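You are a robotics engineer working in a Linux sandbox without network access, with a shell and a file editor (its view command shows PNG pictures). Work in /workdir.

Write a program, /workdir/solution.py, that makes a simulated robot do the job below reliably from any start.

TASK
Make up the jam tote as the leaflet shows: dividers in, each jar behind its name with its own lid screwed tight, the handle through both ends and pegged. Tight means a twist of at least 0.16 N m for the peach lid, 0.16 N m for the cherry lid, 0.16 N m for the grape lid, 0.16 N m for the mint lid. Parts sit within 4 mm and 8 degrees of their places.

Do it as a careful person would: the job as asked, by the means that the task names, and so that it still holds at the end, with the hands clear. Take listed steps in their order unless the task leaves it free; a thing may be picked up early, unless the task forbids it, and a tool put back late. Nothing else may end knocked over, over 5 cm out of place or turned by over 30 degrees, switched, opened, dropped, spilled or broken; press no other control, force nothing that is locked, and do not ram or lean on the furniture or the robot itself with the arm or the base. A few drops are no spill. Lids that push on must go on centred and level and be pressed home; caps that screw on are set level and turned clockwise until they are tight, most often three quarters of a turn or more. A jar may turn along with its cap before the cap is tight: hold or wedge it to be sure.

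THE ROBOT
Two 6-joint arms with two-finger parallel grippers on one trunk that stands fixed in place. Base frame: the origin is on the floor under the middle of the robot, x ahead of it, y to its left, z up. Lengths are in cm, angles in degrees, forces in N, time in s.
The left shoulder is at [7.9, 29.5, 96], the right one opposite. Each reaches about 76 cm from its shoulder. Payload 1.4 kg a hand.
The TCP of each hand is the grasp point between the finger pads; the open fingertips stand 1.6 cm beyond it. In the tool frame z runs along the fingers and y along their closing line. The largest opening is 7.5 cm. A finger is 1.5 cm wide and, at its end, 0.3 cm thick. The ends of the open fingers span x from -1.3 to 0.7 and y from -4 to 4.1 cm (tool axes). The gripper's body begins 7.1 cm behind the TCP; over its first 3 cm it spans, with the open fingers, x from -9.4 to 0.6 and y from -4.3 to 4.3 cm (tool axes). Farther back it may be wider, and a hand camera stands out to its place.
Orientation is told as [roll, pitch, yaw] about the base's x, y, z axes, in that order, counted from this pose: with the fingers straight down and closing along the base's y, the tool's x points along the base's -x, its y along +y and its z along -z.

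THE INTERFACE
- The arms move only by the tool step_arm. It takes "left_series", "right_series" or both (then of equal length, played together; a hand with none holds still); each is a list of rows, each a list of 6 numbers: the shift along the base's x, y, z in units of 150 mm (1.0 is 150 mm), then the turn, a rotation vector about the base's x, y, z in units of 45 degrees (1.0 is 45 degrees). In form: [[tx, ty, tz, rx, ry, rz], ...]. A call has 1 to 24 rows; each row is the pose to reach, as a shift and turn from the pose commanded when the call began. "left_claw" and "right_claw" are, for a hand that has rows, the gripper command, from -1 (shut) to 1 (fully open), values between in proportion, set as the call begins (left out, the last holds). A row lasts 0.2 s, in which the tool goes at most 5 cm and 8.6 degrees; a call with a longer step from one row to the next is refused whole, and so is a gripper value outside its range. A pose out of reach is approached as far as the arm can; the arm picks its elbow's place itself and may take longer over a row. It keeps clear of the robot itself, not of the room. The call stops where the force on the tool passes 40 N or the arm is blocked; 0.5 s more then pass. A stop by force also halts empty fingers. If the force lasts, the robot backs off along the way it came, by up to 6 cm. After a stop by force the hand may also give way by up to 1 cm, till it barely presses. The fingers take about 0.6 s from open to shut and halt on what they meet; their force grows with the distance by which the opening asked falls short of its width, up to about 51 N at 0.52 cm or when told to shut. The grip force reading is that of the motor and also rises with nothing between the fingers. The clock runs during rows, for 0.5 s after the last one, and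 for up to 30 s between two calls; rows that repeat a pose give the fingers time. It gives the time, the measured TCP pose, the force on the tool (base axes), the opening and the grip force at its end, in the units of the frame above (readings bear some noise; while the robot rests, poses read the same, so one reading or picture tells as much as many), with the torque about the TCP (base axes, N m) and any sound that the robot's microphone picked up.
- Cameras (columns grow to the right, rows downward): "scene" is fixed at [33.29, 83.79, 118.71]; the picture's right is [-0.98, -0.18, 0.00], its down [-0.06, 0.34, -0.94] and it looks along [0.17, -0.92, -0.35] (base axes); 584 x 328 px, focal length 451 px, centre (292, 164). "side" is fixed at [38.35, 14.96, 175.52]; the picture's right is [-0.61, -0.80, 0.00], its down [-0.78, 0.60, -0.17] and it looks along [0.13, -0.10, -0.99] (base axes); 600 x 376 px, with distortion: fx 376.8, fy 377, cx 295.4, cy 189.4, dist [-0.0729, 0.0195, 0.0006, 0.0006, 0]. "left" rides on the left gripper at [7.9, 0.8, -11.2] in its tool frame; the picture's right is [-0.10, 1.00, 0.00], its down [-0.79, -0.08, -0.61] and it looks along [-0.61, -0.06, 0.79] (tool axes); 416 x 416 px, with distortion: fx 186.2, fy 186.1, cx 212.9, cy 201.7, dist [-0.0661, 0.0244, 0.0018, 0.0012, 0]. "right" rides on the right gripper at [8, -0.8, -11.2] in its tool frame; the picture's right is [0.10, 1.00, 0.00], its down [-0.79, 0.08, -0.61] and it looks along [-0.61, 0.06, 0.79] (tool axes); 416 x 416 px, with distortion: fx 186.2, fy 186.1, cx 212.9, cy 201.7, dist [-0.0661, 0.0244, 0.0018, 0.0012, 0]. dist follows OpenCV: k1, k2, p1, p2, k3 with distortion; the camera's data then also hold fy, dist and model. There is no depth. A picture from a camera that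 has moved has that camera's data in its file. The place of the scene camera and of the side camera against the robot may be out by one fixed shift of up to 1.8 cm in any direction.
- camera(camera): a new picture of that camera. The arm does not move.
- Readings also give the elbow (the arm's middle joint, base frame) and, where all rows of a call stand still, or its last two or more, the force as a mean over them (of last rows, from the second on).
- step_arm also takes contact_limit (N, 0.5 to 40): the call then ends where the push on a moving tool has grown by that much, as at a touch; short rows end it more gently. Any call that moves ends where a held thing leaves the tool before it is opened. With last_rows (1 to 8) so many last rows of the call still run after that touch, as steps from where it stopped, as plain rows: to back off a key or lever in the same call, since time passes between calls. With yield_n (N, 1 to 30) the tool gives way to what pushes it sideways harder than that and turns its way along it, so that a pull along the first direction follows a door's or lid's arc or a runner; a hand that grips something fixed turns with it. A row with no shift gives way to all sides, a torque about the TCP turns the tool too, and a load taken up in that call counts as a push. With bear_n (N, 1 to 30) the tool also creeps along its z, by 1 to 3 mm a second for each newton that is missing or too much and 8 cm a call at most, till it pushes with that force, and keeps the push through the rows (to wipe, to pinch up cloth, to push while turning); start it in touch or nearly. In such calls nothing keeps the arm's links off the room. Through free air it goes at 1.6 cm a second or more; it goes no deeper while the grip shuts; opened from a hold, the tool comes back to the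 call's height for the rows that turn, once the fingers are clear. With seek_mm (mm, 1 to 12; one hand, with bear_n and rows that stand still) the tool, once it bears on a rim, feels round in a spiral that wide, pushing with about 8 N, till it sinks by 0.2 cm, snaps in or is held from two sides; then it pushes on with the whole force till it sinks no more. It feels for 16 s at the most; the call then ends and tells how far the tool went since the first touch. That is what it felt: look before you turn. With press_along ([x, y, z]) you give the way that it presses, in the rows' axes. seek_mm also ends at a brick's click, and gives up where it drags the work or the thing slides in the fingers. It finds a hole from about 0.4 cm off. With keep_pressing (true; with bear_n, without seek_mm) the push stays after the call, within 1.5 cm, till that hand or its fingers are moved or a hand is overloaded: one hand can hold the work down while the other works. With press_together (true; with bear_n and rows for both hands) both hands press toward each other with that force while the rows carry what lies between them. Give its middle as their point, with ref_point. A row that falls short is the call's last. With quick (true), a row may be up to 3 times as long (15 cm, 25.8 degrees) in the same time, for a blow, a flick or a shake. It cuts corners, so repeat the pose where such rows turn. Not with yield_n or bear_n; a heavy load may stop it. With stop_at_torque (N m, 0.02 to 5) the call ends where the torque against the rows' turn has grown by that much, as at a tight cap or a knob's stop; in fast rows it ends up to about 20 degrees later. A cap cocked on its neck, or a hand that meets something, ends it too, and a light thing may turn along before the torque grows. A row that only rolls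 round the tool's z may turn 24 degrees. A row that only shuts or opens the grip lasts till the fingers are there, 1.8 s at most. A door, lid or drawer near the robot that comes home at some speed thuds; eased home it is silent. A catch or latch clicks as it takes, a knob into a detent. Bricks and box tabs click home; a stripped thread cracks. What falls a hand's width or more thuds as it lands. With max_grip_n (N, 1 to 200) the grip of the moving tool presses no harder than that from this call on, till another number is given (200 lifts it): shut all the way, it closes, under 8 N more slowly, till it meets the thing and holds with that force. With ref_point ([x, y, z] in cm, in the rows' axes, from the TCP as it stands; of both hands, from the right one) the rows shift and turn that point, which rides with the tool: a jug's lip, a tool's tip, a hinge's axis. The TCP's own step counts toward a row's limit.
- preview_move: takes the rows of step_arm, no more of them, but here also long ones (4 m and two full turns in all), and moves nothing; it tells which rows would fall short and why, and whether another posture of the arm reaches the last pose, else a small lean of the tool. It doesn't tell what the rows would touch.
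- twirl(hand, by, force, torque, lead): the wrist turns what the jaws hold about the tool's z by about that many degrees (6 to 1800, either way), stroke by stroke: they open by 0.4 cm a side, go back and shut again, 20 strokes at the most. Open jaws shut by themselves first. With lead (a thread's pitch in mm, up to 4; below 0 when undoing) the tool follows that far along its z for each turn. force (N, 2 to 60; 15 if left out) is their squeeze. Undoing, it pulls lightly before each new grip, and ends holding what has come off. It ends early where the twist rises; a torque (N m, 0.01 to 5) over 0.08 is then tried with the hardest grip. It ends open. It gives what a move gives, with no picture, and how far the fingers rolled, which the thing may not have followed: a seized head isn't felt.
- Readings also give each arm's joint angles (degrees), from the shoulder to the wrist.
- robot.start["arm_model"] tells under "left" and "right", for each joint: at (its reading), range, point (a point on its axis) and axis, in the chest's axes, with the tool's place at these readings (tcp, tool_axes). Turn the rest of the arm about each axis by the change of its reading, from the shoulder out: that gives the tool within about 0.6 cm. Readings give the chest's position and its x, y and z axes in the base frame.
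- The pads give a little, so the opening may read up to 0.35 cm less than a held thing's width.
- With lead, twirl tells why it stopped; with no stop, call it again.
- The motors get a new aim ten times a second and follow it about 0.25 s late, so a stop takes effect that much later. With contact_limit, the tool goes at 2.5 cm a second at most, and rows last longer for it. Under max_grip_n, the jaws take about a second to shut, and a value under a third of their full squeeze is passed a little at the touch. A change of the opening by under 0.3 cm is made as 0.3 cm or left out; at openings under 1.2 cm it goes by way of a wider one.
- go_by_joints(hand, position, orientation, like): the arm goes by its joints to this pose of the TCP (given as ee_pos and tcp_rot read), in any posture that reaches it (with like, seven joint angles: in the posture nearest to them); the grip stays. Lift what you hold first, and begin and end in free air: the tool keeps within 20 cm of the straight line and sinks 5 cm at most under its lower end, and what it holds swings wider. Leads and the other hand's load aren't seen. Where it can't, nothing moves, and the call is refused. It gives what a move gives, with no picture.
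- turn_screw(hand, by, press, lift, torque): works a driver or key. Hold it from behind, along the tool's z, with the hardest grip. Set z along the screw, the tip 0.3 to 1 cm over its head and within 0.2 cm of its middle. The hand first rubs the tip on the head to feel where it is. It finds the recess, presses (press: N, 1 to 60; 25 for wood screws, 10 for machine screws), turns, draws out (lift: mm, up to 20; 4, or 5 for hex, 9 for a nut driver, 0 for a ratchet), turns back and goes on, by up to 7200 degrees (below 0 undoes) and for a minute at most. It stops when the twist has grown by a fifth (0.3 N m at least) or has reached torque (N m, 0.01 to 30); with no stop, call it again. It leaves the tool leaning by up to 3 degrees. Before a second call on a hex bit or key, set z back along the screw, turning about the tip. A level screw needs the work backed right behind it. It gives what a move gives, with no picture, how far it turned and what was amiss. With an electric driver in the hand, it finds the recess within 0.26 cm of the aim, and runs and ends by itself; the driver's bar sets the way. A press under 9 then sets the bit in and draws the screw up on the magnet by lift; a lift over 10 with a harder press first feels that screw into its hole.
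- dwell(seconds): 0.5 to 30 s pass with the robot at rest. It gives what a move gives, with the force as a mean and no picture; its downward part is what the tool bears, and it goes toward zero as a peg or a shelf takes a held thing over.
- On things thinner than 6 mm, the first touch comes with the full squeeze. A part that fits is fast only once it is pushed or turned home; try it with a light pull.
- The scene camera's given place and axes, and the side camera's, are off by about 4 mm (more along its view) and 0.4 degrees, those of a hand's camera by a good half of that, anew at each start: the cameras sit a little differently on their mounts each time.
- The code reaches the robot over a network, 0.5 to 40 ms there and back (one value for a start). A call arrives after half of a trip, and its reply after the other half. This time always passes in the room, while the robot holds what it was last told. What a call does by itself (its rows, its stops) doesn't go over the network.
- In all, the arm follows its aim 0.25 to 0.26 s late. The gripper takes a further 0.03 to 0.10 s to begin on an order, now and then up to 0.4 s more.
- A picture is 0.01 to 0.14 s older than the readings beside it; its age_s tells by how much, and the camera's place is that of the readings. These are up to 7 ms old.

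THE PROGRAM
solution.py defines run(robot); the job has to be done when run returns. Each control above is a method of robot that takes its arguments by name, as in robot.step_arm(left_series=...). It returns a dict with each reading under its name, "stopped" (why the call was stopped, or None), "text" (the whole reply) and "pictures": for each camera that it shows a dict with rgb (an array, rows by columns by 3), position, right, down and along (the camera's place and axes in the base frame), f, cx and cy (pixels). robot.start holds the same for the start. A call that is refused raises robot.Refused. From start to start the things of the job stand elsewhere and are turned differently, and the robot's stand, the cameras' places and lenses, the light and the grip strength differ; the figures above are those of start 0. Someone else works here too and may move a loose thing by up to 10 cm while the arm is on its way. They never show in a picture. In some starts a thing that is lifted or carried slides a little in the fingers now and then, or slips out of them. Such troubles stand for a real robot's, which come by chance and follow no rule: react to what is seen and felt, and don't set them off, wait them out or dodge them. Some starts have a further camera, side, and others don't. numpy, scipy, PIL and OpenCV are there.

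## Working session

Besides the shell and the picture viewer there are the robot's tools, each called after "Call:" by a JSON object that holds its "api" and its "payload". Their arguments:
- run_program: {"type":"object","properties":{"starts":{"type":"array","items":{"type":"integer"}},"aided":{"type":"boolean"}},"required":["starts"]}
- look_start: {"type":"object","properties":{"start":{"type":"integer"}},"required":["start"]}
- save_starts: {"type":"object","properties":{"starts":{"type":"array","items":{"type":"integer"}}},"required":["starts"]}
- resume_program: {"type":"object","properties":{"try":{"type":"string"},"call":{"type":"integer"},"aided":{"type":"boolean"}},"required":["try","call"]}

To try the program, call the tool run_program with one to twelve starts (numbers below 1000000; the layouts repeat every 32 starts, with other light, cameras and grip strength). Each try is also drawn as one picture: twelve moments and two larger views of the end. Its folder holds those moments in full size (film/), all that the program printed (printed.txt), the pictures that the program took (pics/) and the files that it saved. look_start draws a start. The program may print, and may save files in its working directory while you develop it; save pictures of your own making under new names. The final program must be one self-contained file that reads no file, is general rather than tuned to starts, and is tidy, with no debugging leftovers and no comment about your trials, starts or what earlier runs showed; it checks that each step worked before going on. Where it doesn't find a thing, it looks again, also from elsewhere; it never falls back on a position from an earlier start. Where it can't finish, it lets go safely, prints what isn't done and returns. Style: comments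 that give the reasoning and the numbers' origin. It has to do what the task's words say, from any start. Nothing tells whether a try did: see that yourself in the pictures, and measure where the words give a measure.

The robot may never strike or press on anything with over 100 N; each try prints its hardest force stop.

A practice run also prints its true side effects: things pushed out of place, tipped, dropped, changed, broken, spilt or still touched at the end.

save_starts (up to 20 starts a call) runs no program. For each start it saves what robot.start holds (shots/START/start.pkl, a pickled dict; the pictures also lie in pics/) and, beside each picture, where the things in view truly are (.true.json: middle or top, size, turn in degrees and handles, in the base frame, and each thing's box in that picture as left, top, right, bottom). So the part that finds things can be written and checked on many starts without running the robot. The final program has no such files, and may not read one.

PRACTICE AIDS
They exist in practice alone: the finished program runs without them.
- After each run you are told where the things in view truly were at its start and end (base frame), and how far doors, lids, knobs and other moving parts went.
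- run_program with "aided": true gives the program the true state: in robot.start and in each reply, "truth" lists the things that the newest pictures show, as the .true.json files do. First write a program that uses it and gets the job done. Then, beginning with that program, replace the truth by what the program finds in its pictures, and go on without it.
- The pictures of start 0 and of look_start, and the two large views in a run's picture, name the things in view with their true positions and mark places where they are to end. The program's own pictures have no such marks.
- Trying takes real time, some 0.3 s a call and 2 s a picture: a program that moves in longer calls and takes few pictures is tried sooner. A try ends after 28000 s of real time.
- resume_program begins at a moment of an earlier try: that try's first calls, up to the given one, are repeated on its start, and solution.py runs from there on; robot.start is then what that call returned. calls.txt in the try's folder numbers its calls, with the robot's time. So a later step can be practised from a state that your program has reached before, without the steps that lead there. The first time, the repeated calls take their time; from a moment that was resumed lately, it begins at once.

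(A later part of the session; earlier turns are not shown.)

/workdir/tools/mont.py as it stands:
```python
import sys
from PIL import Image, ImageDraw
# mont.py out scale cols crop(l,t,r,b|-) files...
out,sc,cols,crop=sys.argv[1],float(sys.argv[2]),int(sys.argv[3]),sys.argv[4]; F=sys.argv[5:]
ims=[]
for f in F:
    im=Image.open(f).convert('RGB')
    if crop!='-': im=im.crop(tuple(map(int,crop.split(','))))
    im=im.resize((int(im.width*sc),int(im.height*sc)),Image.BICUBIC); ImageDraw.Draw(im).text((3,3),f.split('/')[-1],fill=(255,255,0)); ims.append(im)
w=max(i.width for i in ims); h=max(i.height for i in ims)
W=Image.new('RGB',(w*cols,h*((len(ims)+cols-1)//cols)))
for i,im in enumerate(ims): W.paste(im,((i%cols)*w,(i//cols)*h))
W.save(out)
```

Call:
{"api": "run_program", "payload": {"starts": [200,201,202,203,204,205,206,207,208,209,210,211], "aided": false}}

```text
start 200: the program ran to its end; ended at 1751 s after 1105 calls; force stops 0; side effects: none; picture: runs/046_start200/film.png
truly, at the start (base frame, cm): divider middle [45.5, 3.5, 76.4], turned -90.0 degrees; divider middle [45.5, -1.5, 76.4], turned -90.0 degrees; peach jam jar middle [61.0, 18.5, 77.4], turned -90.0 degrees; cherry jam jar middle [46.8, 20.1, 77.4], turned 71.0 degrees; grape jam jar middle [53.0, 13.0, 77.4], turned -90.0 degrees; mint jam jar middle [67.5, 12.5, 77.4], turned -90.0 degrees; handle bar middle [67.5, -8.0, 76.6], turned -90.0 degrees; handle peg middle [46.5, -6.0, 76.6], turned 25.0 degrees; handle peg middle [45.5, -12.2, 76.6], turned -90.0 degrees; peach lid middle [53.0, -21.0, 75.4], turned -90.0 degrees; cherry lid middle [61.0, -26.5, 75.4], turned -90.0 degrees; grape lid middle [44.5, -19.0, 75.4], turned -90.0 degrees; mint lid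 middle [45.5, -26.8, 75.4], turned -90.0 degrees; orange t-shirt middle [61.1, 39.3, 77.2], its own corners (two of the hem, then the upper outer ends) [[61.6, 31.4, 74.1], [60.7, 38.6, 74.1], [70.9, 44.2, 74.1], [53.4, 33.8, 74.1]], the middle of its top edge [63.3, 47.7, 74.5], 21% lying open
truly, at the end (base frame, cm): divider middle [55.6, 2.0, 77.0], turned -92.0 degrees; divider middle [55.4, -8.6, 77.0], turned -92.0 degrees; peach jam jar middle [55.7, 4.5, 78.0], turned 17.0 degrees; cherry jam jar middle [55.5, -0.5, 78.0], turned -74.0 degrees; grape jam jar middle [55.7, -6.2, 78.0], turned 86.0 degrees; mint jam jar middle [55.6, -11.3, 78.0], turned 100.0 degrees; handle bar middle [55.5, -3.4, 85.4], turned -92.0 degrees; handle peg middle [56.0, 8.6, 85.8], turned -137.0 degrees; handle peg middle [55.0, -15.3, 85.8], turned -120.0 degrees; peach lid middle [55.7, 4.5, 80.3], turned -98.0 degrees; cherry lid middle [55.5, -0.5, 80.3], turned -98.0 degrees; grape lid middle [55.7, -6.2, 80.3], turned 152.0 degrees; mint lid middle [55.6, -11.3, 80.3], turned -39.0 degrees; orange t-shirt middle [61.1, 39.3, 77.2], its own corners (two of the hem, then the upper outer ends) [[61.6, 31.4, 74.1], [60.7, 38.6, 74.1], [70.9, 44.2, 74.1], [53.4, 33.8, 74.1]], the middle of its top edge [63.3, 47.7, 74.5], 21% lying open; wooden tote middle [55.5, -3.3, 81.1], turned -92.0 degrees; prep board middle [56.0, -4.0, 75.4], turned -90.0 degrees
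Trouble (screw the mint lid tight): the mint lid does not show on its jar
Trouble (set the cherry lid on): the cherry lid slipped out
The tote is made up.

start 201: the program ran to its end; ended at 1858 s after 1111 calls; force stops 1, the hardest at 40 N; side effects: none; picture: runs/046_start201/film.png
truly, at the start (base frame, cm): divider middle [45.5, 3.5, 76.4], turned -90.0 degrees; divider middle [45.5, -1.5, 76.4], turned -90.0 degrees; peach jam jar middle [61.0, 18.5, 77.4], turned -90.0 degrees; cherry jam jar middle [45.0, 18.5, 77.4], turned -90.0 degrees; grape jam jar middle [53.0, 13.0, 77.4], turned -90.0 degrees; mint jam jar middle [67.5, 12.5, 77.4], turned -90.0 degrees; handle bar middle [67.5, -8.0, 76.6], turned -90.0 degrees; handle peg middle [48.7, -7.1, 75.4], turned -91.0 degrees; handle peg middle [47.2, -12.3, 76.6], turned -26.0 degrees; peach lid middle [53.0, -21.0, 75.4], turned -90.0 degrees; cherry lid middle [60.2, -24.7, 75.4], turned -170.0 degrees; grape lid middle [44.5, -19.0, 75.4], turned -90.0 degrees; mint lid middle [45.5, -26.8, 75.4], turned -90.0 degrees; wooden tote middle [56.0, -4.0, 81.1], turned -90.0 degrees; prep board middle [56.0, -4.0, 75.4], turned -90.0 degrees; orange t-shirt middle [61.1, 39.3, 77.2], its own corners (two of the hem, then the upper outer ends) [[61.6, 31.4, 74.1], [60.7, 38.6, 74.1], [70.9, 44.2, 74.1], [53.4, 33.8, 74.1]], the middle of its top edge [63.3, 47.7, 74.5], 21% lying open
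truly, at the end (base frame, cm): divider middle [55.7, 1.7, 77.0], turned -89.0 degrees; divider middle [55.9, -8.9, 77.0], turned -90.0 degrees; peach jam jar middle [55.6, 4.3, 78.0], turned 6.0 degrees; cherry jam jar middle [55.8, -0.9, 78.0], turned -144.0 degrees; grape jam jar middle [55.7, -6.5, 78.0], turned 98.0 degrees; mint jam jar middle [56.1, -11.7, 78.0], turned 79.0 degrees; handle bar middle [55.8, -3.7, 85.4], turned -90.0 degrees; handle peg middle [55.8, -15.7, 85.8], turned -72.0 degrees; handle peg middle [55.7, 8.3, 85.9], turned 34.0 degrees; peach lid middle [55.6, 4.3, 80.3], turned -112.0 degrees; cherry lid middle [55.8, -0.9, 80.3], turned 159.0 degrees; grape lid middle [55.7, -6.5, 80.3], turned 178.0 degrees; mint lid middle [56.1, -11.7, 80.3], turned -46.0 degrees; orange t-shirt middle [61.1, 39.3, 77.2], its own corners (two of the hem, then the upper outer ends) [[61.6, 31.4, 74.1], [60.7, 38.6, 74.1], [70.9, 44.2, 74.1], [53.4, 33.8, 74.1]], the middle of its top edge [63.3, 47.7, 74.5], 21% lying open; wooden tote middle [55.7, -3.6, 81.1], turned -90.0 degrees; prep board middle [56.0, -4.0, 75.4], turned -90.0 degrees
Trouble (put the grape jar behind its name): the grape jar slipped out
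Trouble (put the cherry jar behind its name): the cherry jar slipped out
Trouble (peg the handle's left end): the peg had to be moved first
Trouble (peg the handle's left end): the peg had to be moved first
The tote is made up.

start 202: the program ran to its end; ended at 1631 s after 1002 calls; force stops 0; side effects: none; picture: runs/046_start202/film.png
truly, at the start (base frame, cm): divider middle [45.5, -1.5, 76.4], turned -90.0 degrees; divider middle [45.5, -6.5, 76.4], turned -90.0 degrees; peach jam jar middle [61.0, 13.5, 77.4], turned -90.0 degrees; cherry jam jar middle [43.1, 15.3, 77.4], turned 81.0 degrees; grape jam jar middle [53.0, 8.0, 77.4], turned -90.0 degrees; mint jam jar middle [67.5, 7.5, 77.4], turned -90.0 degrees; handle bar middle [67.5, -13.0, 76.6], turned -90.0 degrees; handle peg middle [45.5, -12.8, 76.6], turned -90.0 degrees; handle peg middle [45.5, -17.2, 76.6], turned -90.0 degrees; peach lid middle [53.0, -26.0, 75.4], turned -90.0 degrees; cherry lid middle [61.0, -31.5, 75.4], turned -90.0 degrees; grape lid middle [44.5, -24.0, 75.4], turned -90.0 degrees; mint lid middle [45.5, -31.8, 75.4], turned -90.0 degrees; wooden tote middle [56.0, -9.0, 81.1], turned -90.0 degrees; prep board middle [56.0, -9.0, 75.4], turned -90.0 degrees; orange t-shirt middle [61.1, 34.3, 77.2], its own corners (two of the hem, then the upper outer ends) [[61.6, 26.4, 74.1], [60.7, 33.6, 74.1], [70.9, 39.2, 74.1], [53.4, 28.8, 74.1]], the middle of its top edge [63.3, 42.7, 74.5], 21% lying open
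truly, at the end (base frame, cm): divider middle [55.8, -3.8, 77.0], turned -90.0 degrees; divider middle [55.8, -14.4, 77.0], turned -90.0 degrees; peach jam jar middle [56.0, -1.1, 78.0], turned 167.0 degrees; cherry jam jar middle [55.7, -6.4, 78.0], turned 177.0 degrees; grape jam jar middle [56.1, -12.0, 78.0], turned 64.0 degrees; mint jam jar middle [55.7, -17.2, 78.0], turned -165.0 degrees; handle bar middle [55.9, -9.0, 85.4], turned -90.0 degrees; handle peg middle [55.9, 3.0, 85.8], turned -101.0 degrees; handle peg middle [55.7, -20.9, 85.8], turned -116.0 degrees; peach lid middle [56.0, -1.1, 80.3], turned -76.0 degrees; cherry lid middle [55.7, -6.4, 80.3], turned 145.0 degrees; grape lid middle [56.1, -12.0, 80.3], turned -155.0 degrees; mint lid middle [55.7, -17.2, 80.3], turned -106.0 degrees; orange t-shirt middle [61.1, 34.3, 77.2], its own corners (two of the hem, then the upper outer ends) [[61.6, 26.4, 74.1], [60.7, 33.6, 74.1], [70.9, 39.2, 74.1], [53.4, 28.8, 74.1]], the middle of its top edge [63.3, 42.7, 74.5], 21% lying open; wooden tote middle [55.9, -9.0, 81.1], turned -90.0 degrees; prep board middle [56.0, -9.0, 75.4], turned -90.0 degrees
Trouble (peg the handle's right end): the peg does not show in the hand
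Trouble (peg the handle's right end): the peg does not sit in its place
The tote is made up.

start 203: the program ran to its end; ended at 192 s after 96 calls; force stops 0; side effects: none; picture: runs/046_start203/film.png
truly, at the start (base frame, cm): divider middle [45.5, 3.5, 76.4], turned -90.0 degrees; divider middle [45.5, -1.5, 76.4], turned -90.0 degrees; peach jam jar middle [60.7, 19.9, 77.4], turned -177.0 degrees; cherry jam jar middle [45.0, 18.5, 77.4], turned -90.0 degrees; grape jam jar middle [53.0, 13.0, 77.4], turned -90.0 degrees; mint jam jar middle [67.5, 12.5, 77.4], turned -90.0 degrees; handle bar middle [67.5, -8.0, 76.6], turned -90.0 degrees; handle peg middle [45.5, -7.8, 76.6], turned -90.0 degrees; handle peg middle [49.0, -13.7, 75.4], turned -61.0 degrees; peach lid middle [54.3, -19.8, 75.4], turned 57.0 degrees; cherry lid middle [61.0, -26.5, 75.4], turned -90.0 degrees; grape lid middle [44.5, -19.0, 75.4], turned -90.0 degrees; mint lid middle [45.5, -26.8, 75.4], turned -90.0 degrees; orange t-shirt middle [61.1, 39.3, 77.2], its own corners (two of the hem, then the upper outer ends) [[61.6, 31.4, 74.1], [60.7, 38.6, 74.1], [70.9, 44.2, 74.1], [53.4, 33.8, 74.1]], the middle of its top edge [63.3, 47.7, 74.5], 21% lying open
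truly, at the end (base frame, cm): divider middle [56.0, 1.1, 77.0], turned -90.0 degrees; divider middle [56.0, -9.5, 77.0], turned -89.0 degrees; peach jam jar middle [65.6, 28.0, 76.2], turned -72.0 degrees; cherry jam jar middle [45.0, 18.5, 77.4], turned -90.0 degrees; grape jam jar middle [53.0, 13.0, 77.4], turned -90.0 degrees; mint jam jar middle [67.5, 12.5, 77.4], turned -90.0 degrees; handle bar middle [67.5, -8.0, 76.6], turned -90.0 degrees; handle peg middle [45.5, -7.8, 76.6], turned -90.0 degrees; handle peg middle [49.0, -13.7, 75.4], turned -61.0 degrees; peach lid middle [54.3, -19.8, 75.4], turned 57.0 degrees; cherry lid middle [61.0, -26.5, 75.4], turned -90.0 degrees; grape lid middle [44.5, -19.0, 75.4], turned -90.0 degrees; mint lid middle [45.5, -26.8, 75.4], turned -90.0 degrees; orange t-shirt middle [61.1, 39.3, 77.2], its own corners (two of the hem, then the upper outer ends) [[61.6, 31.4, 74.1], [60.7, 38.6, 74.1], [70.9, 44.2, 74.1], [53.4, 33.8, 74.1]], the middle of its top edge [63.3, 47.7, 74.5], 21% lying open; wooden tote middle [55.9, -4.1, 81.1], turned -90.0 degrees; prep board middle [56.0, -4.0, 75.4], turned -90.0 degrees
Trouble (put the peach jar behind its name): the fingers missed the peach jar
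Trouble (put the peach jar behind its name): the peach jar was moved
Trouble (put the peach jar behind its name): the peach jar is out of reach
Trouble (put the peach jar behind its name): the peach jar is out of reach
Trouble (put the peach jar behind its name): the peach jar is out of reach
Trouble (put the peach jar behind its name): the peach jar is out of reach
Not done: put the peach jar behind its name; put the mint jar behind its name; put the grape jar behind its name; put the cherry jar behind its name; set the peach lid on; screw the peach lid tight; set the mint lid on; screw the mint lid tight; set the grape lid on; screw the grape lid tight; set the cherry lid on; screw the cherry lid tight; put the handle through both ends; peg the handle's left end; peg the handle's right end; look the tote over

start 204: the program ran to its end; ended at 2104 s after 1167 calls; force stops 1, the hardest at 64 N; side effects: none; picture: runs/046_start204/film.png
truly, at the start (base frame, cm): divider middle [45.5, -1.5, 76.4], turned -90.0 degrees; divider middle [45.5, -6.5, 76.4], turned -90.0 degrees; peach jam jar middle [61.0, 13.5, 77.4], turned -90.0 degrees; cherry jam jar middle [45.0, 13.5, 77.4], turned -90.0 degrees; grape jam jar middle [53.0, 8.0, 77.4], turned -90.0 degrees; mint jam jar middle [67.5, 7.5, 77.4], turned -90.0 degrees; handle bar middle [67.5, -13.0, 76.6], turned -90.0 degrees; handle peg middle [45.5, -12.8, 76.6], turned -90.0 degrees; handle peg middle [45.5, -17.2, 76.6], turned -90.0 degrees; peach lid middle [53.3, -24.8, 75.4], turned 101.0 degrees; cherry lid middle [62.7, -31.7, 75.4], turned -58.0 degrees; grape lid middle [44.5, -24.0, 75.4], turned -90.0 degrees; mint lid middle [45.5, -31.8, 75.4], turned -90.0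 degrees; wooden tote middle [56.0, -9.0, 81.1], turned -90.0 degrees; prep board middle [56.0, -9.0, 75.4], turned -90.0 degrees; orange t-shirt middle [61.1, 34.3, 77.2], its own corners (two of the hem, then the upper outer ends) [[61.6, 26.4, 74.1], [60.7, 33.6, 74.1], [70.9, 39.2, 74.1], [53.4, 28.8, 74.1]], the middle of its top edge [63.3, 42.7, 74.5], 21% lying open
truly, at the end (base frame, cm): divider middle [55.8, -3.7, 77.0], turned -89.0 degrees; divider middle [55.7, -14.3, 77.0], turned -90.0 degrees; peach jam jar middle [55.7, -1.3, 78.0], turned 124.0 degrees; cherry jam jar middle [55.6, -6.4, 78.0], turned 76.0 degrees; grape jam jar middle [56.0, -11.9, 78.0], turned -46.0 degrees; mint jam jar middle [55.6, -17.1, 78.0], turned 145.0 degrees; handle bar middle [55.8, -9.0, 85.4], turned -90.0 degrees; handle peg middle [55.9, 2.9, 85.8], turned -80.0 degrees; handle peg middle [55.7, -20.9, 85.8], turned -118.0 degrees; peach lid middle [55.7, -1.3, 80.3], turned 36.0 degrees; cherry lid middle [55.6, -6.4, 80.3], turned -104.0 degrees; grape lid middle [56.0, -11.9, 80.3], turned 108.0 degrees; mint lid middle [55.6, -17.1, 80.3], turned -169.0 degrees; orange t-shirt middle [61.1, 34.3, 77.2], its own corners (two of the hem, then the upper outer ends) [[61.6, 26.4, 74.1], [60.7, 33.6, 74.1], [70.9, 39.2, 74.1], [53.4, 28.8, 74.1]], the middle of its top edge [63.3, 42.7, 74.5], 21% lying open; wooden tote middle [55.8, -9.0, 81.1], turned -90.0 degrees; prep board middle [56.0, -9.0, 75.4], turned -90.0 degrees
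Trouble (set the grape lid on): the grape lid does not go in
Trouble (set the grape lid on): the grape lid does not go in
Trouble (set the grape lid on): the grape lid does not go in
Trouble (set the grape lid on): the grape lid does not go in
Trouble (set the grape lid on): the grape lid does not go in
The tote is made up.

start 205: the program ran to its end; ended at 1593 s after 967 calls; force stops 0; side effects: none; picture: runs/046_start205/film.png
truly, at the start (base frame, cm): divider middle [45.5, 13.5, 76.4], turned -90.0 degrees; divider middle [45.5, 8.5, 76.4], turned -90.0 degrees; peach jam jar middle [61.0, 28.5, 77.4], turned -90.0 degrees; cherry jam jar middle [45.0, 28.5, 77.4], turned -90.0 degrees; grape jam jar middle [54.0, 24.6, 77.4], turned -85.0 degrees; mint jam jar middle [67.5, 22.5, 77.4], turned -90.0 degrees; handle bar middle [67.5, 2.0, 76.6], turned -90.0 degrees; handle peg middle [45.5, 2.2, 76.6], turned -90.0 degrees; handle peg middle [45.5, -2.2, 76.6], turned -90.0 degrees; peach lid middle [52.1, -12.9, 75.4], turned -100.0 degrees; cherry lid middle [61.0, -16.5, 75.4], turned -90.0 degrees; grape lid middle [44.5, -9.0, 75.4], turned -90.0 degrees; mint lid middle [45.5, -16.8, 75.4], turned -90.0 degrees; wooden tote middle [56.0, 6.0, 81.1], turned -90.0 degrees; prep board middle [56.0, 6.0, 75.4], turned -90.0 degrees; orange t-shirt middle [61.1, 49.3, 77.2], its own corners (two of the hem, then the upper outer ends) [[61.6, 41.4, 74.1], [60.7, 48.6, 74.1], [70.9, 54.2, 74.1], [53.4, 43.8, 74.1]], the middle of its top edge [63.3, 57.7, 74.5], 21% lying open
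truly, at the end (base frame, cm): divider middle [55.7, 11.3, 77.0], turned -90.0 degrees; divider middle [55.6, 0.6, 77.0], turned -90.0 degrees; peach jam jar middle [55.7, 13.9, 78.0], turned -127.0 degrees; cherry jam jar middle [55.7, 8.6, 78.0], turned 119.0 degrees; grape jam jar middle [55.5, 3.1, 78.0], turned -29.0 degrees; mint jam jar middle [55.9, -2.2, 78.0], turned 93.0 degrees; handle bar middle [55.7, 6.2, 85.4], turned -90.0 degrees; handle peg middle [55.7, 18.3, 85.8], turned -77.0 degrees; handle peg middle [56.7, -6.6, 75.5], turned -100.0 degrees; peach lid middle [55.7, 13.9, 80.3], turned -48.0 degrees; cherry lid middle [55.7, 8.6, 80.3], turned -124.0 degrees; grape lid middle [55.5, 3.1, 80.3], turned 113.0 degrees; mint lid middle [55.9, -2.2, 80.3], turned -134.0 degrees; orange t-shirt middle [61.1, 49.3, 77.2], its own corners (two of the hem, then the upper outer ends) [[61.6, 41.4, 74.1], [60.7, 48.6, 74.1], [70.9, 54.2, 74.1], [53.4, 43.8, 74.1]], the middle of its top edge [63.3, 57.7, 74.5], 21% lying open; wooden tote middle [55.7, 5.9, 81.1], turned -90.0 degrees; prep board middle [56.0, 6.0, 75.4], turned -90.0 degrees
The tote is made up.

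start 206: the program ran to its end; ended at 1718 s after 1008 calls; force stops 0; side effects: none; picture: runs/046_start206/film.png
truly, at the start (base frame, cm): divider middle [45.5, 8.5, 76.4], turned -90.0 degrees; divider middle [45.5, 3.5, 76.4], turned -90.0 degrees; peach jam jar middle [61.0, 23.5, 77.4], turned -90.0 degrees; cherry jam jar middle [45.0, 23.5, 77.4], turned -90.0 degrees; grape jam jar middle [53.0, 18.0, 77.4], turned -90.0 degrees; mint jam jar middle [67.5, 17.5, 77.4], turned -90.0 degrees; handle bar middle [67.5, -3.0, 76.6], turned -90.0 degrees; handle peg middle [47.0, -1.2, 76.6], turned 118.0 degrees; handle peg middle [45.5, -7.2, 76.6], turned -90.0 degrees; peach lid middle [53.0, -16.0, 75.4], turned -90.0 degrees; cherry lid middle [61.0, -21.5, 75.4], turned -90.0 degrees; grape lid middle [45.6, -15.3, 75.4], turned -70.0 degrees; mint lid middle [45.5, -21.8, 75.4], turned -90.0 degrees; wooden tote middle [56.0, 1.0, 81.1], turned -90.0 degrees; prep board middle [56.0, 1.0, 75.4], turned -90.0 degrees; orange t-shirt middle [61.1, 44.3, 77.2], its own corners (two of the hem, then the upper outer ends) [[61.6, 36.4, 74.1], [60.7, 43.6, 74.1], [70.9, 49.2, 74.1], [53.4, 38.8, 74.1]], the middle of its top edge [63.3, 52.7, 74.5], 21% lying open
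truly, at the end (base frame, cm): divider middle [55.9, 6.6, 77.0], turned -90.0 degrees; divider middle [55.7, -4.2, 77.0], turned -90.0 degrees; peach jam jar middle [55.7, 9.3, 78.0], turned -13.0 degrees; cherry jam jar middle [55.6, 3.8, 78.0], turned 95.0 degrees; grape jam jar middle [55.6, -1.3, 78.0], turned 55.0 degrees; mint jam jar middle [55.8, -6.9, 78.0], turned 104.0 degrees; handle bar middle [55.9, 1.4, 85.4], turned -90.0 degrees; handle peg middle [55.8, -10.6, 85.9], turned 81.0 degrees; handle peg middle [55.9, 13.3, 85.8], turned -80.0 degrees; peach lid middle [55.7, 9.3, 80.3], turned -129.0 degrees; cherry lid middle [55.6, 3.8, 80.3], turned -158.0 degrees; grape lid middle [55.6, -1.3, 80.3], turned -160.0 degrees; mint lid middle [55.8, -6.9, 80.3], turned -34.0 degrees; orange t-shirt middle [61.1, 44.3, 77.2], its own corners (two of the hem, then the upper outer ends) [[61.6, 36.4, 74.1], [60.7, 43.6, 74.1], [70.9, 49.2, 74.1], [53.4, 38.8, 74.1]], the middle of its top edge [63.3, 52.7, 74.5], 21% lying open
Trouble (put the handle through both ends): the handle slipped out
Trouble (peg the handle's left end): the peg had to be moved first
The tote is made up.

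start 207: the program ran to its end; ended at 1550 s after 940 calls; force stops 0; side effects: none; picture: runs/046_start207/film.png
truly, at the start (base frame, cm): divider middle [45.5, -1.5, 76.4], turned -90.0 degrees; divider middle [45.5, -6.5, 76.4], turned -90.0 degrees; peach jam jar middle [59.6, 14.6, 77.4], turned 100.0 degrees; cherry jam jar middle [45.0, 13.5, 77.4], turned -90.0 degrees; grape jam jar middle [52.0, 9.9, 77.4], turned 68.0 degrees; mint jam jar middle [67.5, 7.5, 77.4], turned -90.0 degrees; handle bar middle [67.5, -13.0, 76.6], turned -90.0 degrees; handle peg middle [45.5, -12.8, 76.6], turned -90.0 degrees; handle peg middle [45.5, -17.2, 76.6], turned -90.0 degrees; peach lid middle [53.0, -26.0, 75.4], turned -90.0 degrees; cherry lid middle [61.0, -31.5, 75.4], turned -90.0 degrees; grape lid middle [46.2, -24.4, 75.4], turned -158.0 degrees; mint lid middle [45.5, -31.8, 75.4], turned -90.0 degrees; orange t-shirt middle [61.1, 34.3, 77.2], its own corners (two of the hem, then the upper outer ends) [[61.6, 26.4, 74.1], [60.7, 33.6, 74.1], [70.9, 39.2, 74.1], [53.4, 28.8, 74.1]], the middle of its top edge [63.3, 42.7, 74.5], 21% lying open
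truly, at the end (base frame, cm): divider middle [55.8, -3.7, 77.0], turned -90.0 degrees; divider middle [55.7, -14.4, 77.0], turned -90.0 degrees; peach jam jar middle [55.7, -1.0, 78.0], turned -4.0 degrees; cherry jam jar middle [55.7, -6.3, 78.0], turned 37.0 degrees; grape jam jar middle [56.1, -12.0, 78.0], turned 97.0 degrees; mint jam jar middle [55.6, -17.1, 78.0], turned 163.0 degrees; handle bar middle [55.8, -9.1, 85.4], turned -90.0 degrees; handle peg middle [55.9, 2.9, 85.8], turned -37.0 degrees; handle peg middle [55.7, -21.0, 85.8], turned -107.0 degrees; peach lid middle [55.7, -1.0, 80.3], turned -80.0 degrees; cherry lid middle [55.7, -6.3, 80.3], turned 163.0 degrees; grape lid middle [56.1, -12.0, 80.3], turned 6.0 degrees; mint lid middle [55.6, -17.1, 80.3], turned -127.0 degrees; orange t-shirt middle [61.1, 34.3, 77.2], its own corners (two of the hem, then the upper outer ends) [[61.6, 26.4, 74.1], [60.7, 33.6, 74.1], [70.9, 39.2, 74.1], [53.4, 28.8, 74.1]], the middle of its top edge [63.3, 42.7, 74.5], 21% lying open; wooden tote middle [55.8, -9.1, 81.1], turned -90.0 degrees; prep board middle [56.0, -9.0, 75.4], turned -90.0 degrees
The tote is made up.

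start 208: the program ran to its end; ended at 1757 s after 1049 calls; force stops 0; side effects: none; picture: runs/046_start208/film.png
truly, at the start (base frame, cm): divider middle [45.5, 3.5, 76.4], turned -90.0 degrees; divider middle [45.5, -1.5, 76.4], turned -90.0 degrees; peach jam jar middle [61.0, 18.5, 77.4], turned -90.0 degrees; cherry jam jar middle [45.0, 18.5, 77.4], turned -90.0 degrees; grape jam jar middle [53.0, 13.0, 77.4], turned -90.0 degrees; mint jam jar middle [67.5, 12.5, 77.4], turned -90.0 degrees; handle bar middle [67.5, -8.0, 76.6], turned -90.0 degrees; handle peg middle [45.5, -7.8, 76.6], turned -90.0 degrees; handle peg middle [45.5, -12.2, 76.6], turned -90.0 degrees; peach lid middle [53.0, -21.0, 75.4], turned -90.0 degrees; cherry lid middle [61.0, -26.5, 75.4], turned -90.0 degrees; grape lid middle [44.5, -19.0, 75.4], turned -90.0 degrees; mint lid middle [43.5, -27.0, 75.4], turned 80.0 degrees; wooden tote middle [56.0, -4.0, 81.1], turned -90.0 degrees; prep board middle [56.0, -4.0, 75.4], turned -90.0 degrees; orange t-shirt middle [61.1, 39.3, 77.2], its own corners (two of the hem, then the upper outer ends) [[61.6, 31.4, 74.1], [60.7, 38.6, 74.1], [70.9, 44.2, 74.1], [53.4, 33.8, 74.1]], the middle of its top edge [63.3, 47.7, 74.5], 21% lying open
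truly, at the end (base frame, cm): divider middle [55.7, 1.3, 77.0], turned -90.0 degrees; divider middle [55.7, -9.4, 77.0], turned -90.0 degrees; peach jam jar middle [55.7, 3.9, 78.0], turned 28.0 degrees; cherry jam jar middle [55.6, -1.4, 78.0], turned 111.0 degrees; grape jam jar middle [56.1, -7.0, 78.0], turned -94.0 degrees; mint jam jar middle [56.1, -12.1, 78.0], turned 104.0 degrees; handle bar middle [55.7, -4.0, 85.4], turned -90.0 degrees; handle peg middle [55.7, 8.0, 85.8], turned -77.0 degrees; handle peg middle [55.8, -15.9, 85.8], turned -99.0 degrees; peach lid middle [55.7, 3.9, 80.3], turned -87.0 degrees; cherry lid middle [55.6, -1.4, 80.3], turned -130.0 degrees; grape lid middle [56.1, -7.0, 80.3], turned 7.0 degrees; mint lid middle [56.1, -12.1, 80.3], turned 160.0 degrees; orange t-shirt middle [61.1, 39.3, 77.2], its own corners (two of the hem, then the upper outer ends) [[61.6, 31.4, 74.1], [60.7, 38.6, 74.1], [70.9, 44.2, 74.1], [53.4, 33.8, 74.1]], the middle of its top edge [63.3, 47.7, 74.5], 21% lying open; wooden tote middle [55.8, -4.0, 81.1], turned -90.0 degrees
Trouble (put the mint jar behind its name): the mint jar was moved
The tote is made up.

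start 209: the program ran to its end; ended at 1581 s after 968 calls; force stops 0; side effects: none; picture: runs/046_start209/film.png
truly, at the start (base frame, cm): divider middle [45.5, -1.5, 76.4], turned -90.0 degrees; divider middle [45.5, -6.5, 76.4], turned -90.0 degrees; peach jam jar middle [61.0, 13.5, 77.4], turned -90.0 degrees; cherry jam jar middle [46.3, 15.0, 77.4], turned -53.0 degrees; grape jam jar middle [54.3, 9.7, 77.4], turned 124.0 degrees; mint jam jar middle [67.5, 7.5, 77.4], turned -90.0 degrees; handle bar middle [67.5, -13.0, 76.6], turned -90.0 degrees; handle peg middle [45.5, -12.8, 76.6], turned -90.0 degrees; handle peg middle [45.5, -17.2, 76.6], turned -90.0 degrees; peach lid middle [53.0, -26.0, 75.4], turned -90.0 degrees; cherry lid middle [61.0, -31.5, 75.4], turned -90.0 degrees; grape lid middle [46.8, -25.6, 75.4], turned 99.0 degrees; mint lid middle [45.5, -31.8, 75.4], turned -90.0 degrees; wooden tote middle [56.0, -9.0, 81.1], turned -90.0 degrees; prep board middle [56.0, -9.0, 75.4], turned -90.0 degrees
truly, at the end (base frame, cm): divider middle [55.9, -3.6, 77.0], turned -90.0 degrees; divider middle [55.8, -14.3, 77.0], turned -90.0 degrees; peach jam jar middle [55.7, -1.0, 78.0], turned 127.0 degrees; cherry jam jar middle [55.6, -6.3, 78.0], turned 62.0 degrees; grape jam jar middle [56.2, -12.0, 78.0], turned 167.0 degrees; mint jam jar middle [55.7, -17.1, 78.0], turned -176.0 degrees; handle bar middle [55.8, -8.8, 85.4], turned -90.0 degrees; handle peg middle [55.9, 3.1, 85.8], turned -103.0 degrees; handle peg middle [55.9, -20.8, 85.8], turned -99.0 degrees; peach lid middle [55.7, -1.0, 80.3], turned -122.0 degrees; cherry lid middle [55.6, -6.3, 80.3], turned 157.0 degrees; grape lid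 middle [56.2, -12.0, 80.3], turned -107.0 degrees; mint lid middle [55.7, -17.1, 80.3], turned -108.0 degrees; orange t-shirt middle [61.1, 34.3, 77.2], its own corners (two of the hem, then the upper outer ends) [[61.6, 26.4, 74.1], [60.7, 33.6, 74.1], [70.9, 39.2, 74.1], [53.4, 28.8, 74.1]], the middle of its top edge [63.3, 42.7, 74.5], 21% lying open; wooden tote middle [55.9, -9.0, 81.1], turned -90.0 degrees; prep board middle [56.0, -9.0, 75.4], turned -90.0 degrees
Trouble (peg the handle's right end): the peg slipped out
The tote is made up.

start 210: the program ran to its end; ended at 1679 s after 1028 calls; force stops 0; side effects: none; picture: runs/046_start210/film.png
truly, at the start (base frame, cm): divider middle [45.5, 8.5, 76.4], turned -90.0 degrees; divider middle [45.5, 3.5, 76.4], turned -90.0 degrees; peach jam jar middle [61.0, 23.5, 77.4], turned -90.0 degrees; cherry jam jar middle [46.9, 21.7, 77.4], turned 88.0 degrees; grape jam jar middle [53.0, 18.0, 77.4], turned -90.0 degrees; mint jam jar middle [67.0, 16.3, 77.4], turned -11.0 degrees; handle bar middle [67.5, -3.0, 76.6], turned -90.0 degrees; handle peg middle [47.1, -3.2, 76.6], turned -32.0 degrees; handle peg middle [45.5, -7.2, 76.6], turned -90.0 degrees; peach lid middle [52.2, -17.7, 75.4], turned -50.0 degrees; cherry lid middle [61.0, -21.5, 75.4], turned -90.0 degrees; grape lid middle [44.5, -14.0, 75.4], turned -90.0 degrees; mint lid middle [45.5, -21.8, 75.4], turned -90.0 degrees; wooden tote middle [56.0, 1.0, 81.1], turned -90.0 degrees; prep board middle [56.0, 1.0, 75.4], turned -90.0 degrees; orange t-shirt middle [61.1, 44.3, 77.2], its own corners (two of the hem, then the upper outer ends) [[61.6, 36.4, 74.1], [60.7, 43.6, 74.1], [70.9, 49.2, 74.1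], [53.4, 38.8, 74.1]], the middle of its top edge [63.3, 52.7, 74.5], 21% lying open
truly, at the end (base frame, cm): divider middle [55.6, 6.3, 77.0], turned -90.0 degrees; divider middle [55.8, -4.3, 77.0], turned -90.0 degrees; peach jam jar middle [55.8, 8.8, 78.0], turned 82.0 degrees; cherry jam jar middle [55.6, 3.7, 78.0], turned -93.0 degrees; grape jam jar middle [56.0, -1.9, 78.0], turned 94.0 degrees; mint jam jar middle [56.0, -7.1, 78.0], turned -174.0 degrees; handle bar middle [55.6, 0.9, 85.4], turned -90.0 degrees; handle peg middle [55.7, -11.1, 85.8], turned -18.0 degrees; handle peg middle [55.6, 12.9, 85.8], turned -72.0 degrees; peach lid middle [55.8, 8.8, 80.3], turned -41.0 degrees; cherry lid middle [55.6, 3.7, 80.3], turned -175.0 degrees; grape lid middle [56.0, -1.9, 80.3], turned -139.0 degrees; mint lid middle [56.0, -7.1, 80.3], turned -51.0 degrees; orange t-shirt middle [61.1, 44.3, 77.2], its own corners (two of the hem, then the upper outer ends) [[61.6, 36.4, 74.1], [60.7, 43.6, 74.1], [70.9, 49.2, 74.1], [53.4, 38.8, 74.1]], the middle of its top edge [63.3, 52.7, 74.5], 21% lying open
Trouble (peg the handle's left end): the peg had to be moved first
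The tote is made up.

start 211: the program ran to its end; ended at 702 s after 401 calls; force stops 0; side effects: none; picture: runs/046_start211/film.png
truly, at the start (base frame, cm): divider middle [45.5, 3.5, 76.4], turned -90.0 degrees; divider middle [45.5, -1.5, 76.4], turned -90.0 degrees; peach jam jar middle [59.3, 18.5, 77.4], turned 96.0 degrees; cherry jam jar middle [45.7, 20.4, 77.4], turned -83.0 degrees; grape jam jar middle [53.0, 13.0, 77.4], turned -90.0 degrees; mint jam jar middle [67.5, 12.5, 77.4], turned -90.0 degrees; handle bar middle [67.5, -8.0, 76.6], turned -90.0 degrees; handle peg middle [45.5, -7.8, 76.6], turned -90.0 degrees; handle peg middle [45.5, -12.2, 76.6], turned -90.0 degrees; peach lid middle [53.0, -21.0, 75.4], turned -90.0 degrees; cherry lid middle [61.0, -26.5, 75.4], turned -90.0 degrees; grape lid middle [44.5, -19.0, 75.4], turned -90.0 degrees; mint lid middle [45.5, -26.8, 75.4], turned -90.0 degrees; wooden tote middle [56.0, -4.0, 81.1], turned -90.0 degrees; prep board middle [56.0, -4.0, 75.4], turned -90.0 degrees; orange t-shirt middle [61.1, 39.3, 77.2], its own corners (two of the hem, then the upper outer ends) [[61.6, 31.4, 74.1], [60.7, 38.6, 74.1], [70.9, 44.2, 74.1], [53.4, 33.8, 74.1]], the middle of its top edge [63.3, 47.7, 74.5], 21% lying open
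truly, at the end (base frame, cm): divider middle [55.7, 1.4, 77.0], turned -90.0 degrees; divider middle [55.8, -9.1, 77.0], turned -90.0 degrees; peach jam jar middle [56.0, 4.0, 78.0], turned -136.0 degrees; cherry jam jar middle [55.8, -1.1, 78.0], turned -79.0 degrees; grape jam jar middle [55.9, -6.5, 78.0], turned -106.0 degrees; mint jam jar middle [55.5, -12.0, 78.0], turned -119.0 degrees; handle bar middle [67.5, -8.0, 76.6], turned -90.0 degrees; handle peg middle [45.5, -7.8, 76.6], turned -90.0 degrees; handle peg middle [45.5, -12.2, 76.6], turned -90.0 degrees; peach lid middle [56.0, 4.0, 80.3], turned -82.0 degrees; cherry lid middle [61.0, -26.5, 75.4], turned -90.0 degrees; grape lid middle [44.5, -19.0, 75.4], turned -90.0 degrees; mint lid middle [55.5, -12.0, 80.6], turned -145.0 degrees; orange t-shirt middle [61.1, 39.3, 77.2], its own corners (two of the hem, then the upper outer ends) [[61.6, 31.4, 74.1], [60.7, 38.6, 74.1], [70.9, 44.2, 74.1], [53.4, 33.8, 74.1]], the middle of its top edge [63.3, 47.7, 74.5], 21% lying open; wooden tote middle [55.8, -3.9, 81.1], turned -90.0 degrees; prep board middle [56.0, -4.0, 75.4], turned -90.0 degrees
Trouble (screw the mint lid tight): no free way for the right arm
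Trouble (screw the mint lid tight): no free way for the right arm
Trouble (screw the mint lid tight): no free way for the right arm
Trouble (screw the mint lid tight): no free way for the right arm
Trouble (screw the mint lid tight): no free way for the right arm
Trouble (screw the mint lid tight): no free way for the right arm
Not done: screw the mint lid tight; set the grape lid on; screw the grape lid tight; set the cherry lid on; screw the cherry lid tight; put the handle through both ends; peg the handle's left end; peg the handle's right end; look the tote over
```

```bash
cd /workdir
python3 tools/lids.py 046 2>&1 | tail -15; cat tools/lids.py; sed -n '/divider-in/,$p' runs/046_start203/dev.txt | tail -n 48 | grep -v "TRUTH\|STATE" | cut -c1-200 | head -40
```

```text
200
201
202
203
204
205
206
207
208
209
210
211
import sys,re,glob
for f in sorted(glob.glob('/workdir/runs/%s_start*/dev.txt'%sys.argv[1])):
    cur=None; out={}
    for l in open(f):
        m=re.match(r'\[(\d+)\] turner (\w+) (\w+) (\d+) (\S+) (\S+) REL (\S+)',l)
        if m: cur=out.setdefault(m[2],dict(h='',r=[],last=float(m[7]),tot=0,stop=0,c=0,off='')); cur['h']+=m[3][0]+m[4]+'/%d '%(float(m[5])-float(m[6]))
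        m=re.match(r'\[(\d+)\] stroke total (\d+) \+ (\d+) z (\S+) .*REL (\S+) (\S+)',l)
        if m and cur: cur['tot']-=(float(m[5])-cur['last']+180)%360-180; cur['last']=float(m[5]); cur['r'].append((int(m[2]),int(m[3]),round(cur['tot'])))
        if 'STOPPED' in l and cur: cur['stop']+=1
        if 'centred' in l and cur: cur['c']+=1
    print(f.split('/')[-2].split('start')[1],*['%s %sn%d s%d c%d %s>%s |'%(k[:2],v['h'],len(v['r']),v['stop'],v['c'],[x[2] for x in v['r'] if not x[1]][-2:],[x[2] for x in v['r'] if x[1]]) for k,v in out.items()])
[67] press_home calls 1 0.0s (np.True_, array([ 0.06, -0.24,  0.12, -0.48,  0.02, -0.37]))
[71] look True 0.8s r 0.87/1663 [-0.02 -0.02 -0.04] l 0.76/1063 [ 0.03  0.07 -0.01] | tote 0.81/1738 [-0.06 -0.17  0.   -0.01 -0.07  0.32] | divider 0.74/16 [-0.03 -0.08  0.02 -0.86 -0.17  0.87]
[71] verify divider [ 0.06 -0.15  0.13] 1.3306931905849924 (0.7376179712633413, 16)
[74] travel calls 2 0.3s left at [ 4.07 23.54  9.12] course 30 tilt 60 q [-22. -48.  82.   7. -43. -31.] err [0.03 0.14 0.23]
[75] look True 0.1s l 0.74/341 [ 0.06 -0.02 -0.04] | peach jar 0.64/103 [-0.05 -0.02  0.01  0.02 -0.02 -0.  ]
[78] look True 0.3s l 0.68/220 [0.04 0.04 0.1 ] | peach jar 0.55/60 [-0.72 -0.51 -0.02 -0.31  0.03  0.  ]
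[80] settle calls 2 0.0s (True, array([ 0.06, -0.04,  0.04, -0.06,  0.03,  0.18]))
[82] pick TROUBLE the fingers missed the peach jar
[82] PRINT Trouble (put the peach jar behind its name): the fingers missed the peach jar
[84] travel calls 1 0.1s right at [ 3.29 -6.3  11.18] course 31 tilt 38 q [ 20. -44.  60.  36.  -3. -12.] err [ 0.06 -0.02 -0.06]
[85] look True 0.3s r 0.84/1542 [ 0.02 -0.06  0.03] | tote 0.83/1038 [-0.02  0.02 -0.01  0.05  0.2   0.05]
[85] recover calls 3 0.8s 
[86] travel calls 1 0.1s left at [ 3.25 23.67  9.11] course -20 tilt 60 q [ -9. -55.  99. -16.  10.   7.] err [0.   0.09 0.06]
[87] look True 0.6s l 0.60/670 [0.12 0.03 0.07] | peach jar 0.08/107 [-0.11 -0.15  0.01  0.    0.01  0.  ]
[88] travel calls 1 0.1s left at [ 5.2  26.48  9.62] course -1 tilt 30 q [-13. -34.  41.  57. -17.  -3.] err [ 0.07 -0.02  0.05]
[89] look True 0.1s l 0.65/500 [-0.06  0.04  0.02]
[89] pick TROUBLE the peach jar was moved
[89] PRINT Trouble (put the peach jar behind its name): the peach jar was moved
[90] travel calls 1 0.1s right at [-0.01 -3.03 10.78] course 44 tilt 39 q [ 17. -36.  45.  54. -31. -14.] err [-0.05  0.07  0.16]
[91] look True 0.4s r 0.82/1658 [-0.02 -0.05 -0.02] | tote 0.82/1005 [-0.02 -0.03  0.01 -0.04  0.14  0.26]
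[91] recover calls 2 0.7s 
[91] PRINT Trouble (put the peach jar behind its name): the peach jar is out of reach
[92] look True 0.4s r 0.82/1657 [ 0.01 -0.01  0.01] | tote 0.82/1006 [ 0.01  0.   -0.01  0.07 -0.1   0.01]
[92] recover calls 1 0.6s 
[92] PRINT Trouble (put the peach jar behind its name): the peach jar is out of reach
[93] look True 0.4s r 0.81/1659 [ 0.01 -0.01  0.  ] | tote 0.81/1008 [-0.02 -0.    0.01 -0.05  0.13  0.  ]
[93] recover calls 1 0.6s 
[93] PRINT Trouble (put the peach jar behind its name): the peach jar is out of reach
[94] look True 0.4s r 0.82/1656 [ 0.02 -0.01  0.  ] | tote 0.81/1002 [-0.   -0.    0.   -0.02 -0.02  0.02]
[94] recover calls 1 0.6s 
[94] PRINT Trouble (put the peach jar behind its name): the peach jar is out of reach
[95] travel calls 1 0.1s left at [-22.2  36.   26.2] course -10 tilt 15 q [  4. -94.  86.  81.   3.  16.] err [-0.03 -0.01 -0.05]
[96] travel calls 1 0.1s right at [-22.2 -28.   26.2] course 10 tilt 15 q [ -5. -92.  85.  82.  -5. -14.] err [ 0.08  0.06 -0.02]
[96] PRINT Not done: put the peach jar behind its name; put the mint jar behind its name; put the grape jar behind its name; put the cherry jar behind its name; set the peach lid on; screw the peach l
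```

```bash
cd /workdir && python3 tools/mont.py tmp/m.png 0.6 2 - runs/046_start203/look0075.jpg runs/046_start203/look0078.jpg runs/046_start203/look0087.jpg runs/046_start203/look0089.jpg; grep -E "^\[(7[2-9]|8[0-3])\]" runs/046_start203/moves.txt | cut -c1-330
```

```text
[73] l q [-20.2 -39.   41.4  51.7  34.7  17.6] asked [ 0.01 -0.51 -3.65  4.16  0.01  0.01] first [ 0.01 -0.25 -1.36  1.61  0.    0.01] miss [ 0.01  0.19 -0.04  0.04 -0.   -0.28] j - xyz miss [-0.02  0.   -0.15] F [-0.3  0.5 -1.9]
[74] l q [-21.6 -47.7  82.    6.8 -42.5 -30.6] asked [ -1.41  -8.95  40.83 -45.49 -77.49 -47.85] first [ 0.33 -1.66  0.94  0.09 -3.91 -2.22] miss [ 0.02  0.27 -0.28  0.53  0.25 -0.3 ] j - xyz miss [-0.04 -0.05 -0.22] F [ 4.1 -1.9 -1.9]
[76] l q [-21.8 -45.7  82.9   4.  -42.7 -30.6] asked [-0.02  1.91  0.93 -3.01 -0.2   0.12] first [-0.01  0.74  0.4  -1.2  -0.08  0.05] miss [-0.17  0.03 -0.06  0.18  0.06 -0.17] j - xyz miss [-0.05 -0.18 -0.05] F [ 1.1 -0.2  1. ]
[77] l q [-21.6 -43.8  83.7   0.5 -43.1 -30.3] asked [ 0.16  2.01  0.76 -3.11 -0.27  0.29] first [ 0.06  0.78  0.33 -1.24 -0.11  0.11] miss [-0.01 -0.09  0.11 -0.32 -0.13  0.03] j - xyz miss [0.05 0.01 0.11] F [ 0.8 -1.   0.7]
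[79] l q [-21.8 -43.5  82.9   1.7 -41.9 -29.8] asked [-0.25  0.32 -0.76  1.16  1.08  0.32] first [-0.25  0.32 -0.76  1.16  1.08  0.32] miss [ 0.05  0.01 -0.11  0.06  0.02  0.15] j 111111 xyz miss [0.04 0.03 0.03] F [-2.3  0.7  0.2]
[80] l q [-22.4 -44.3  85.5   0.1 -43.2 -31.2] asked [-0.65 -0.81  2.31 -1.16 -1.32 -1.65] first [-0.36 -0.45  1.27 -0.64 -0.73 -0.91] miss [ 0.04 -0.08  0.36 -0.46  0.11  0.26] j 111111 xyz miss [-0.05  0.04 -0.04] F [ 1.7 -1.  -1.6]
[83] l q [-22.7 -47.5  84.7   3.9 -43.8 -31.8] asked [ 0.02 -2.76 -0.58  3.31  0.01  0.01] first [ 0.01 -1.12 -0.19  1.3   0.    0.01] miss [ 0.01  0.01 -0.19  0.45  0.11 -0.09] j - xyz miss [-0.02 -0.01 -0.02] F [-0.8 -0.7 -1.7]
```

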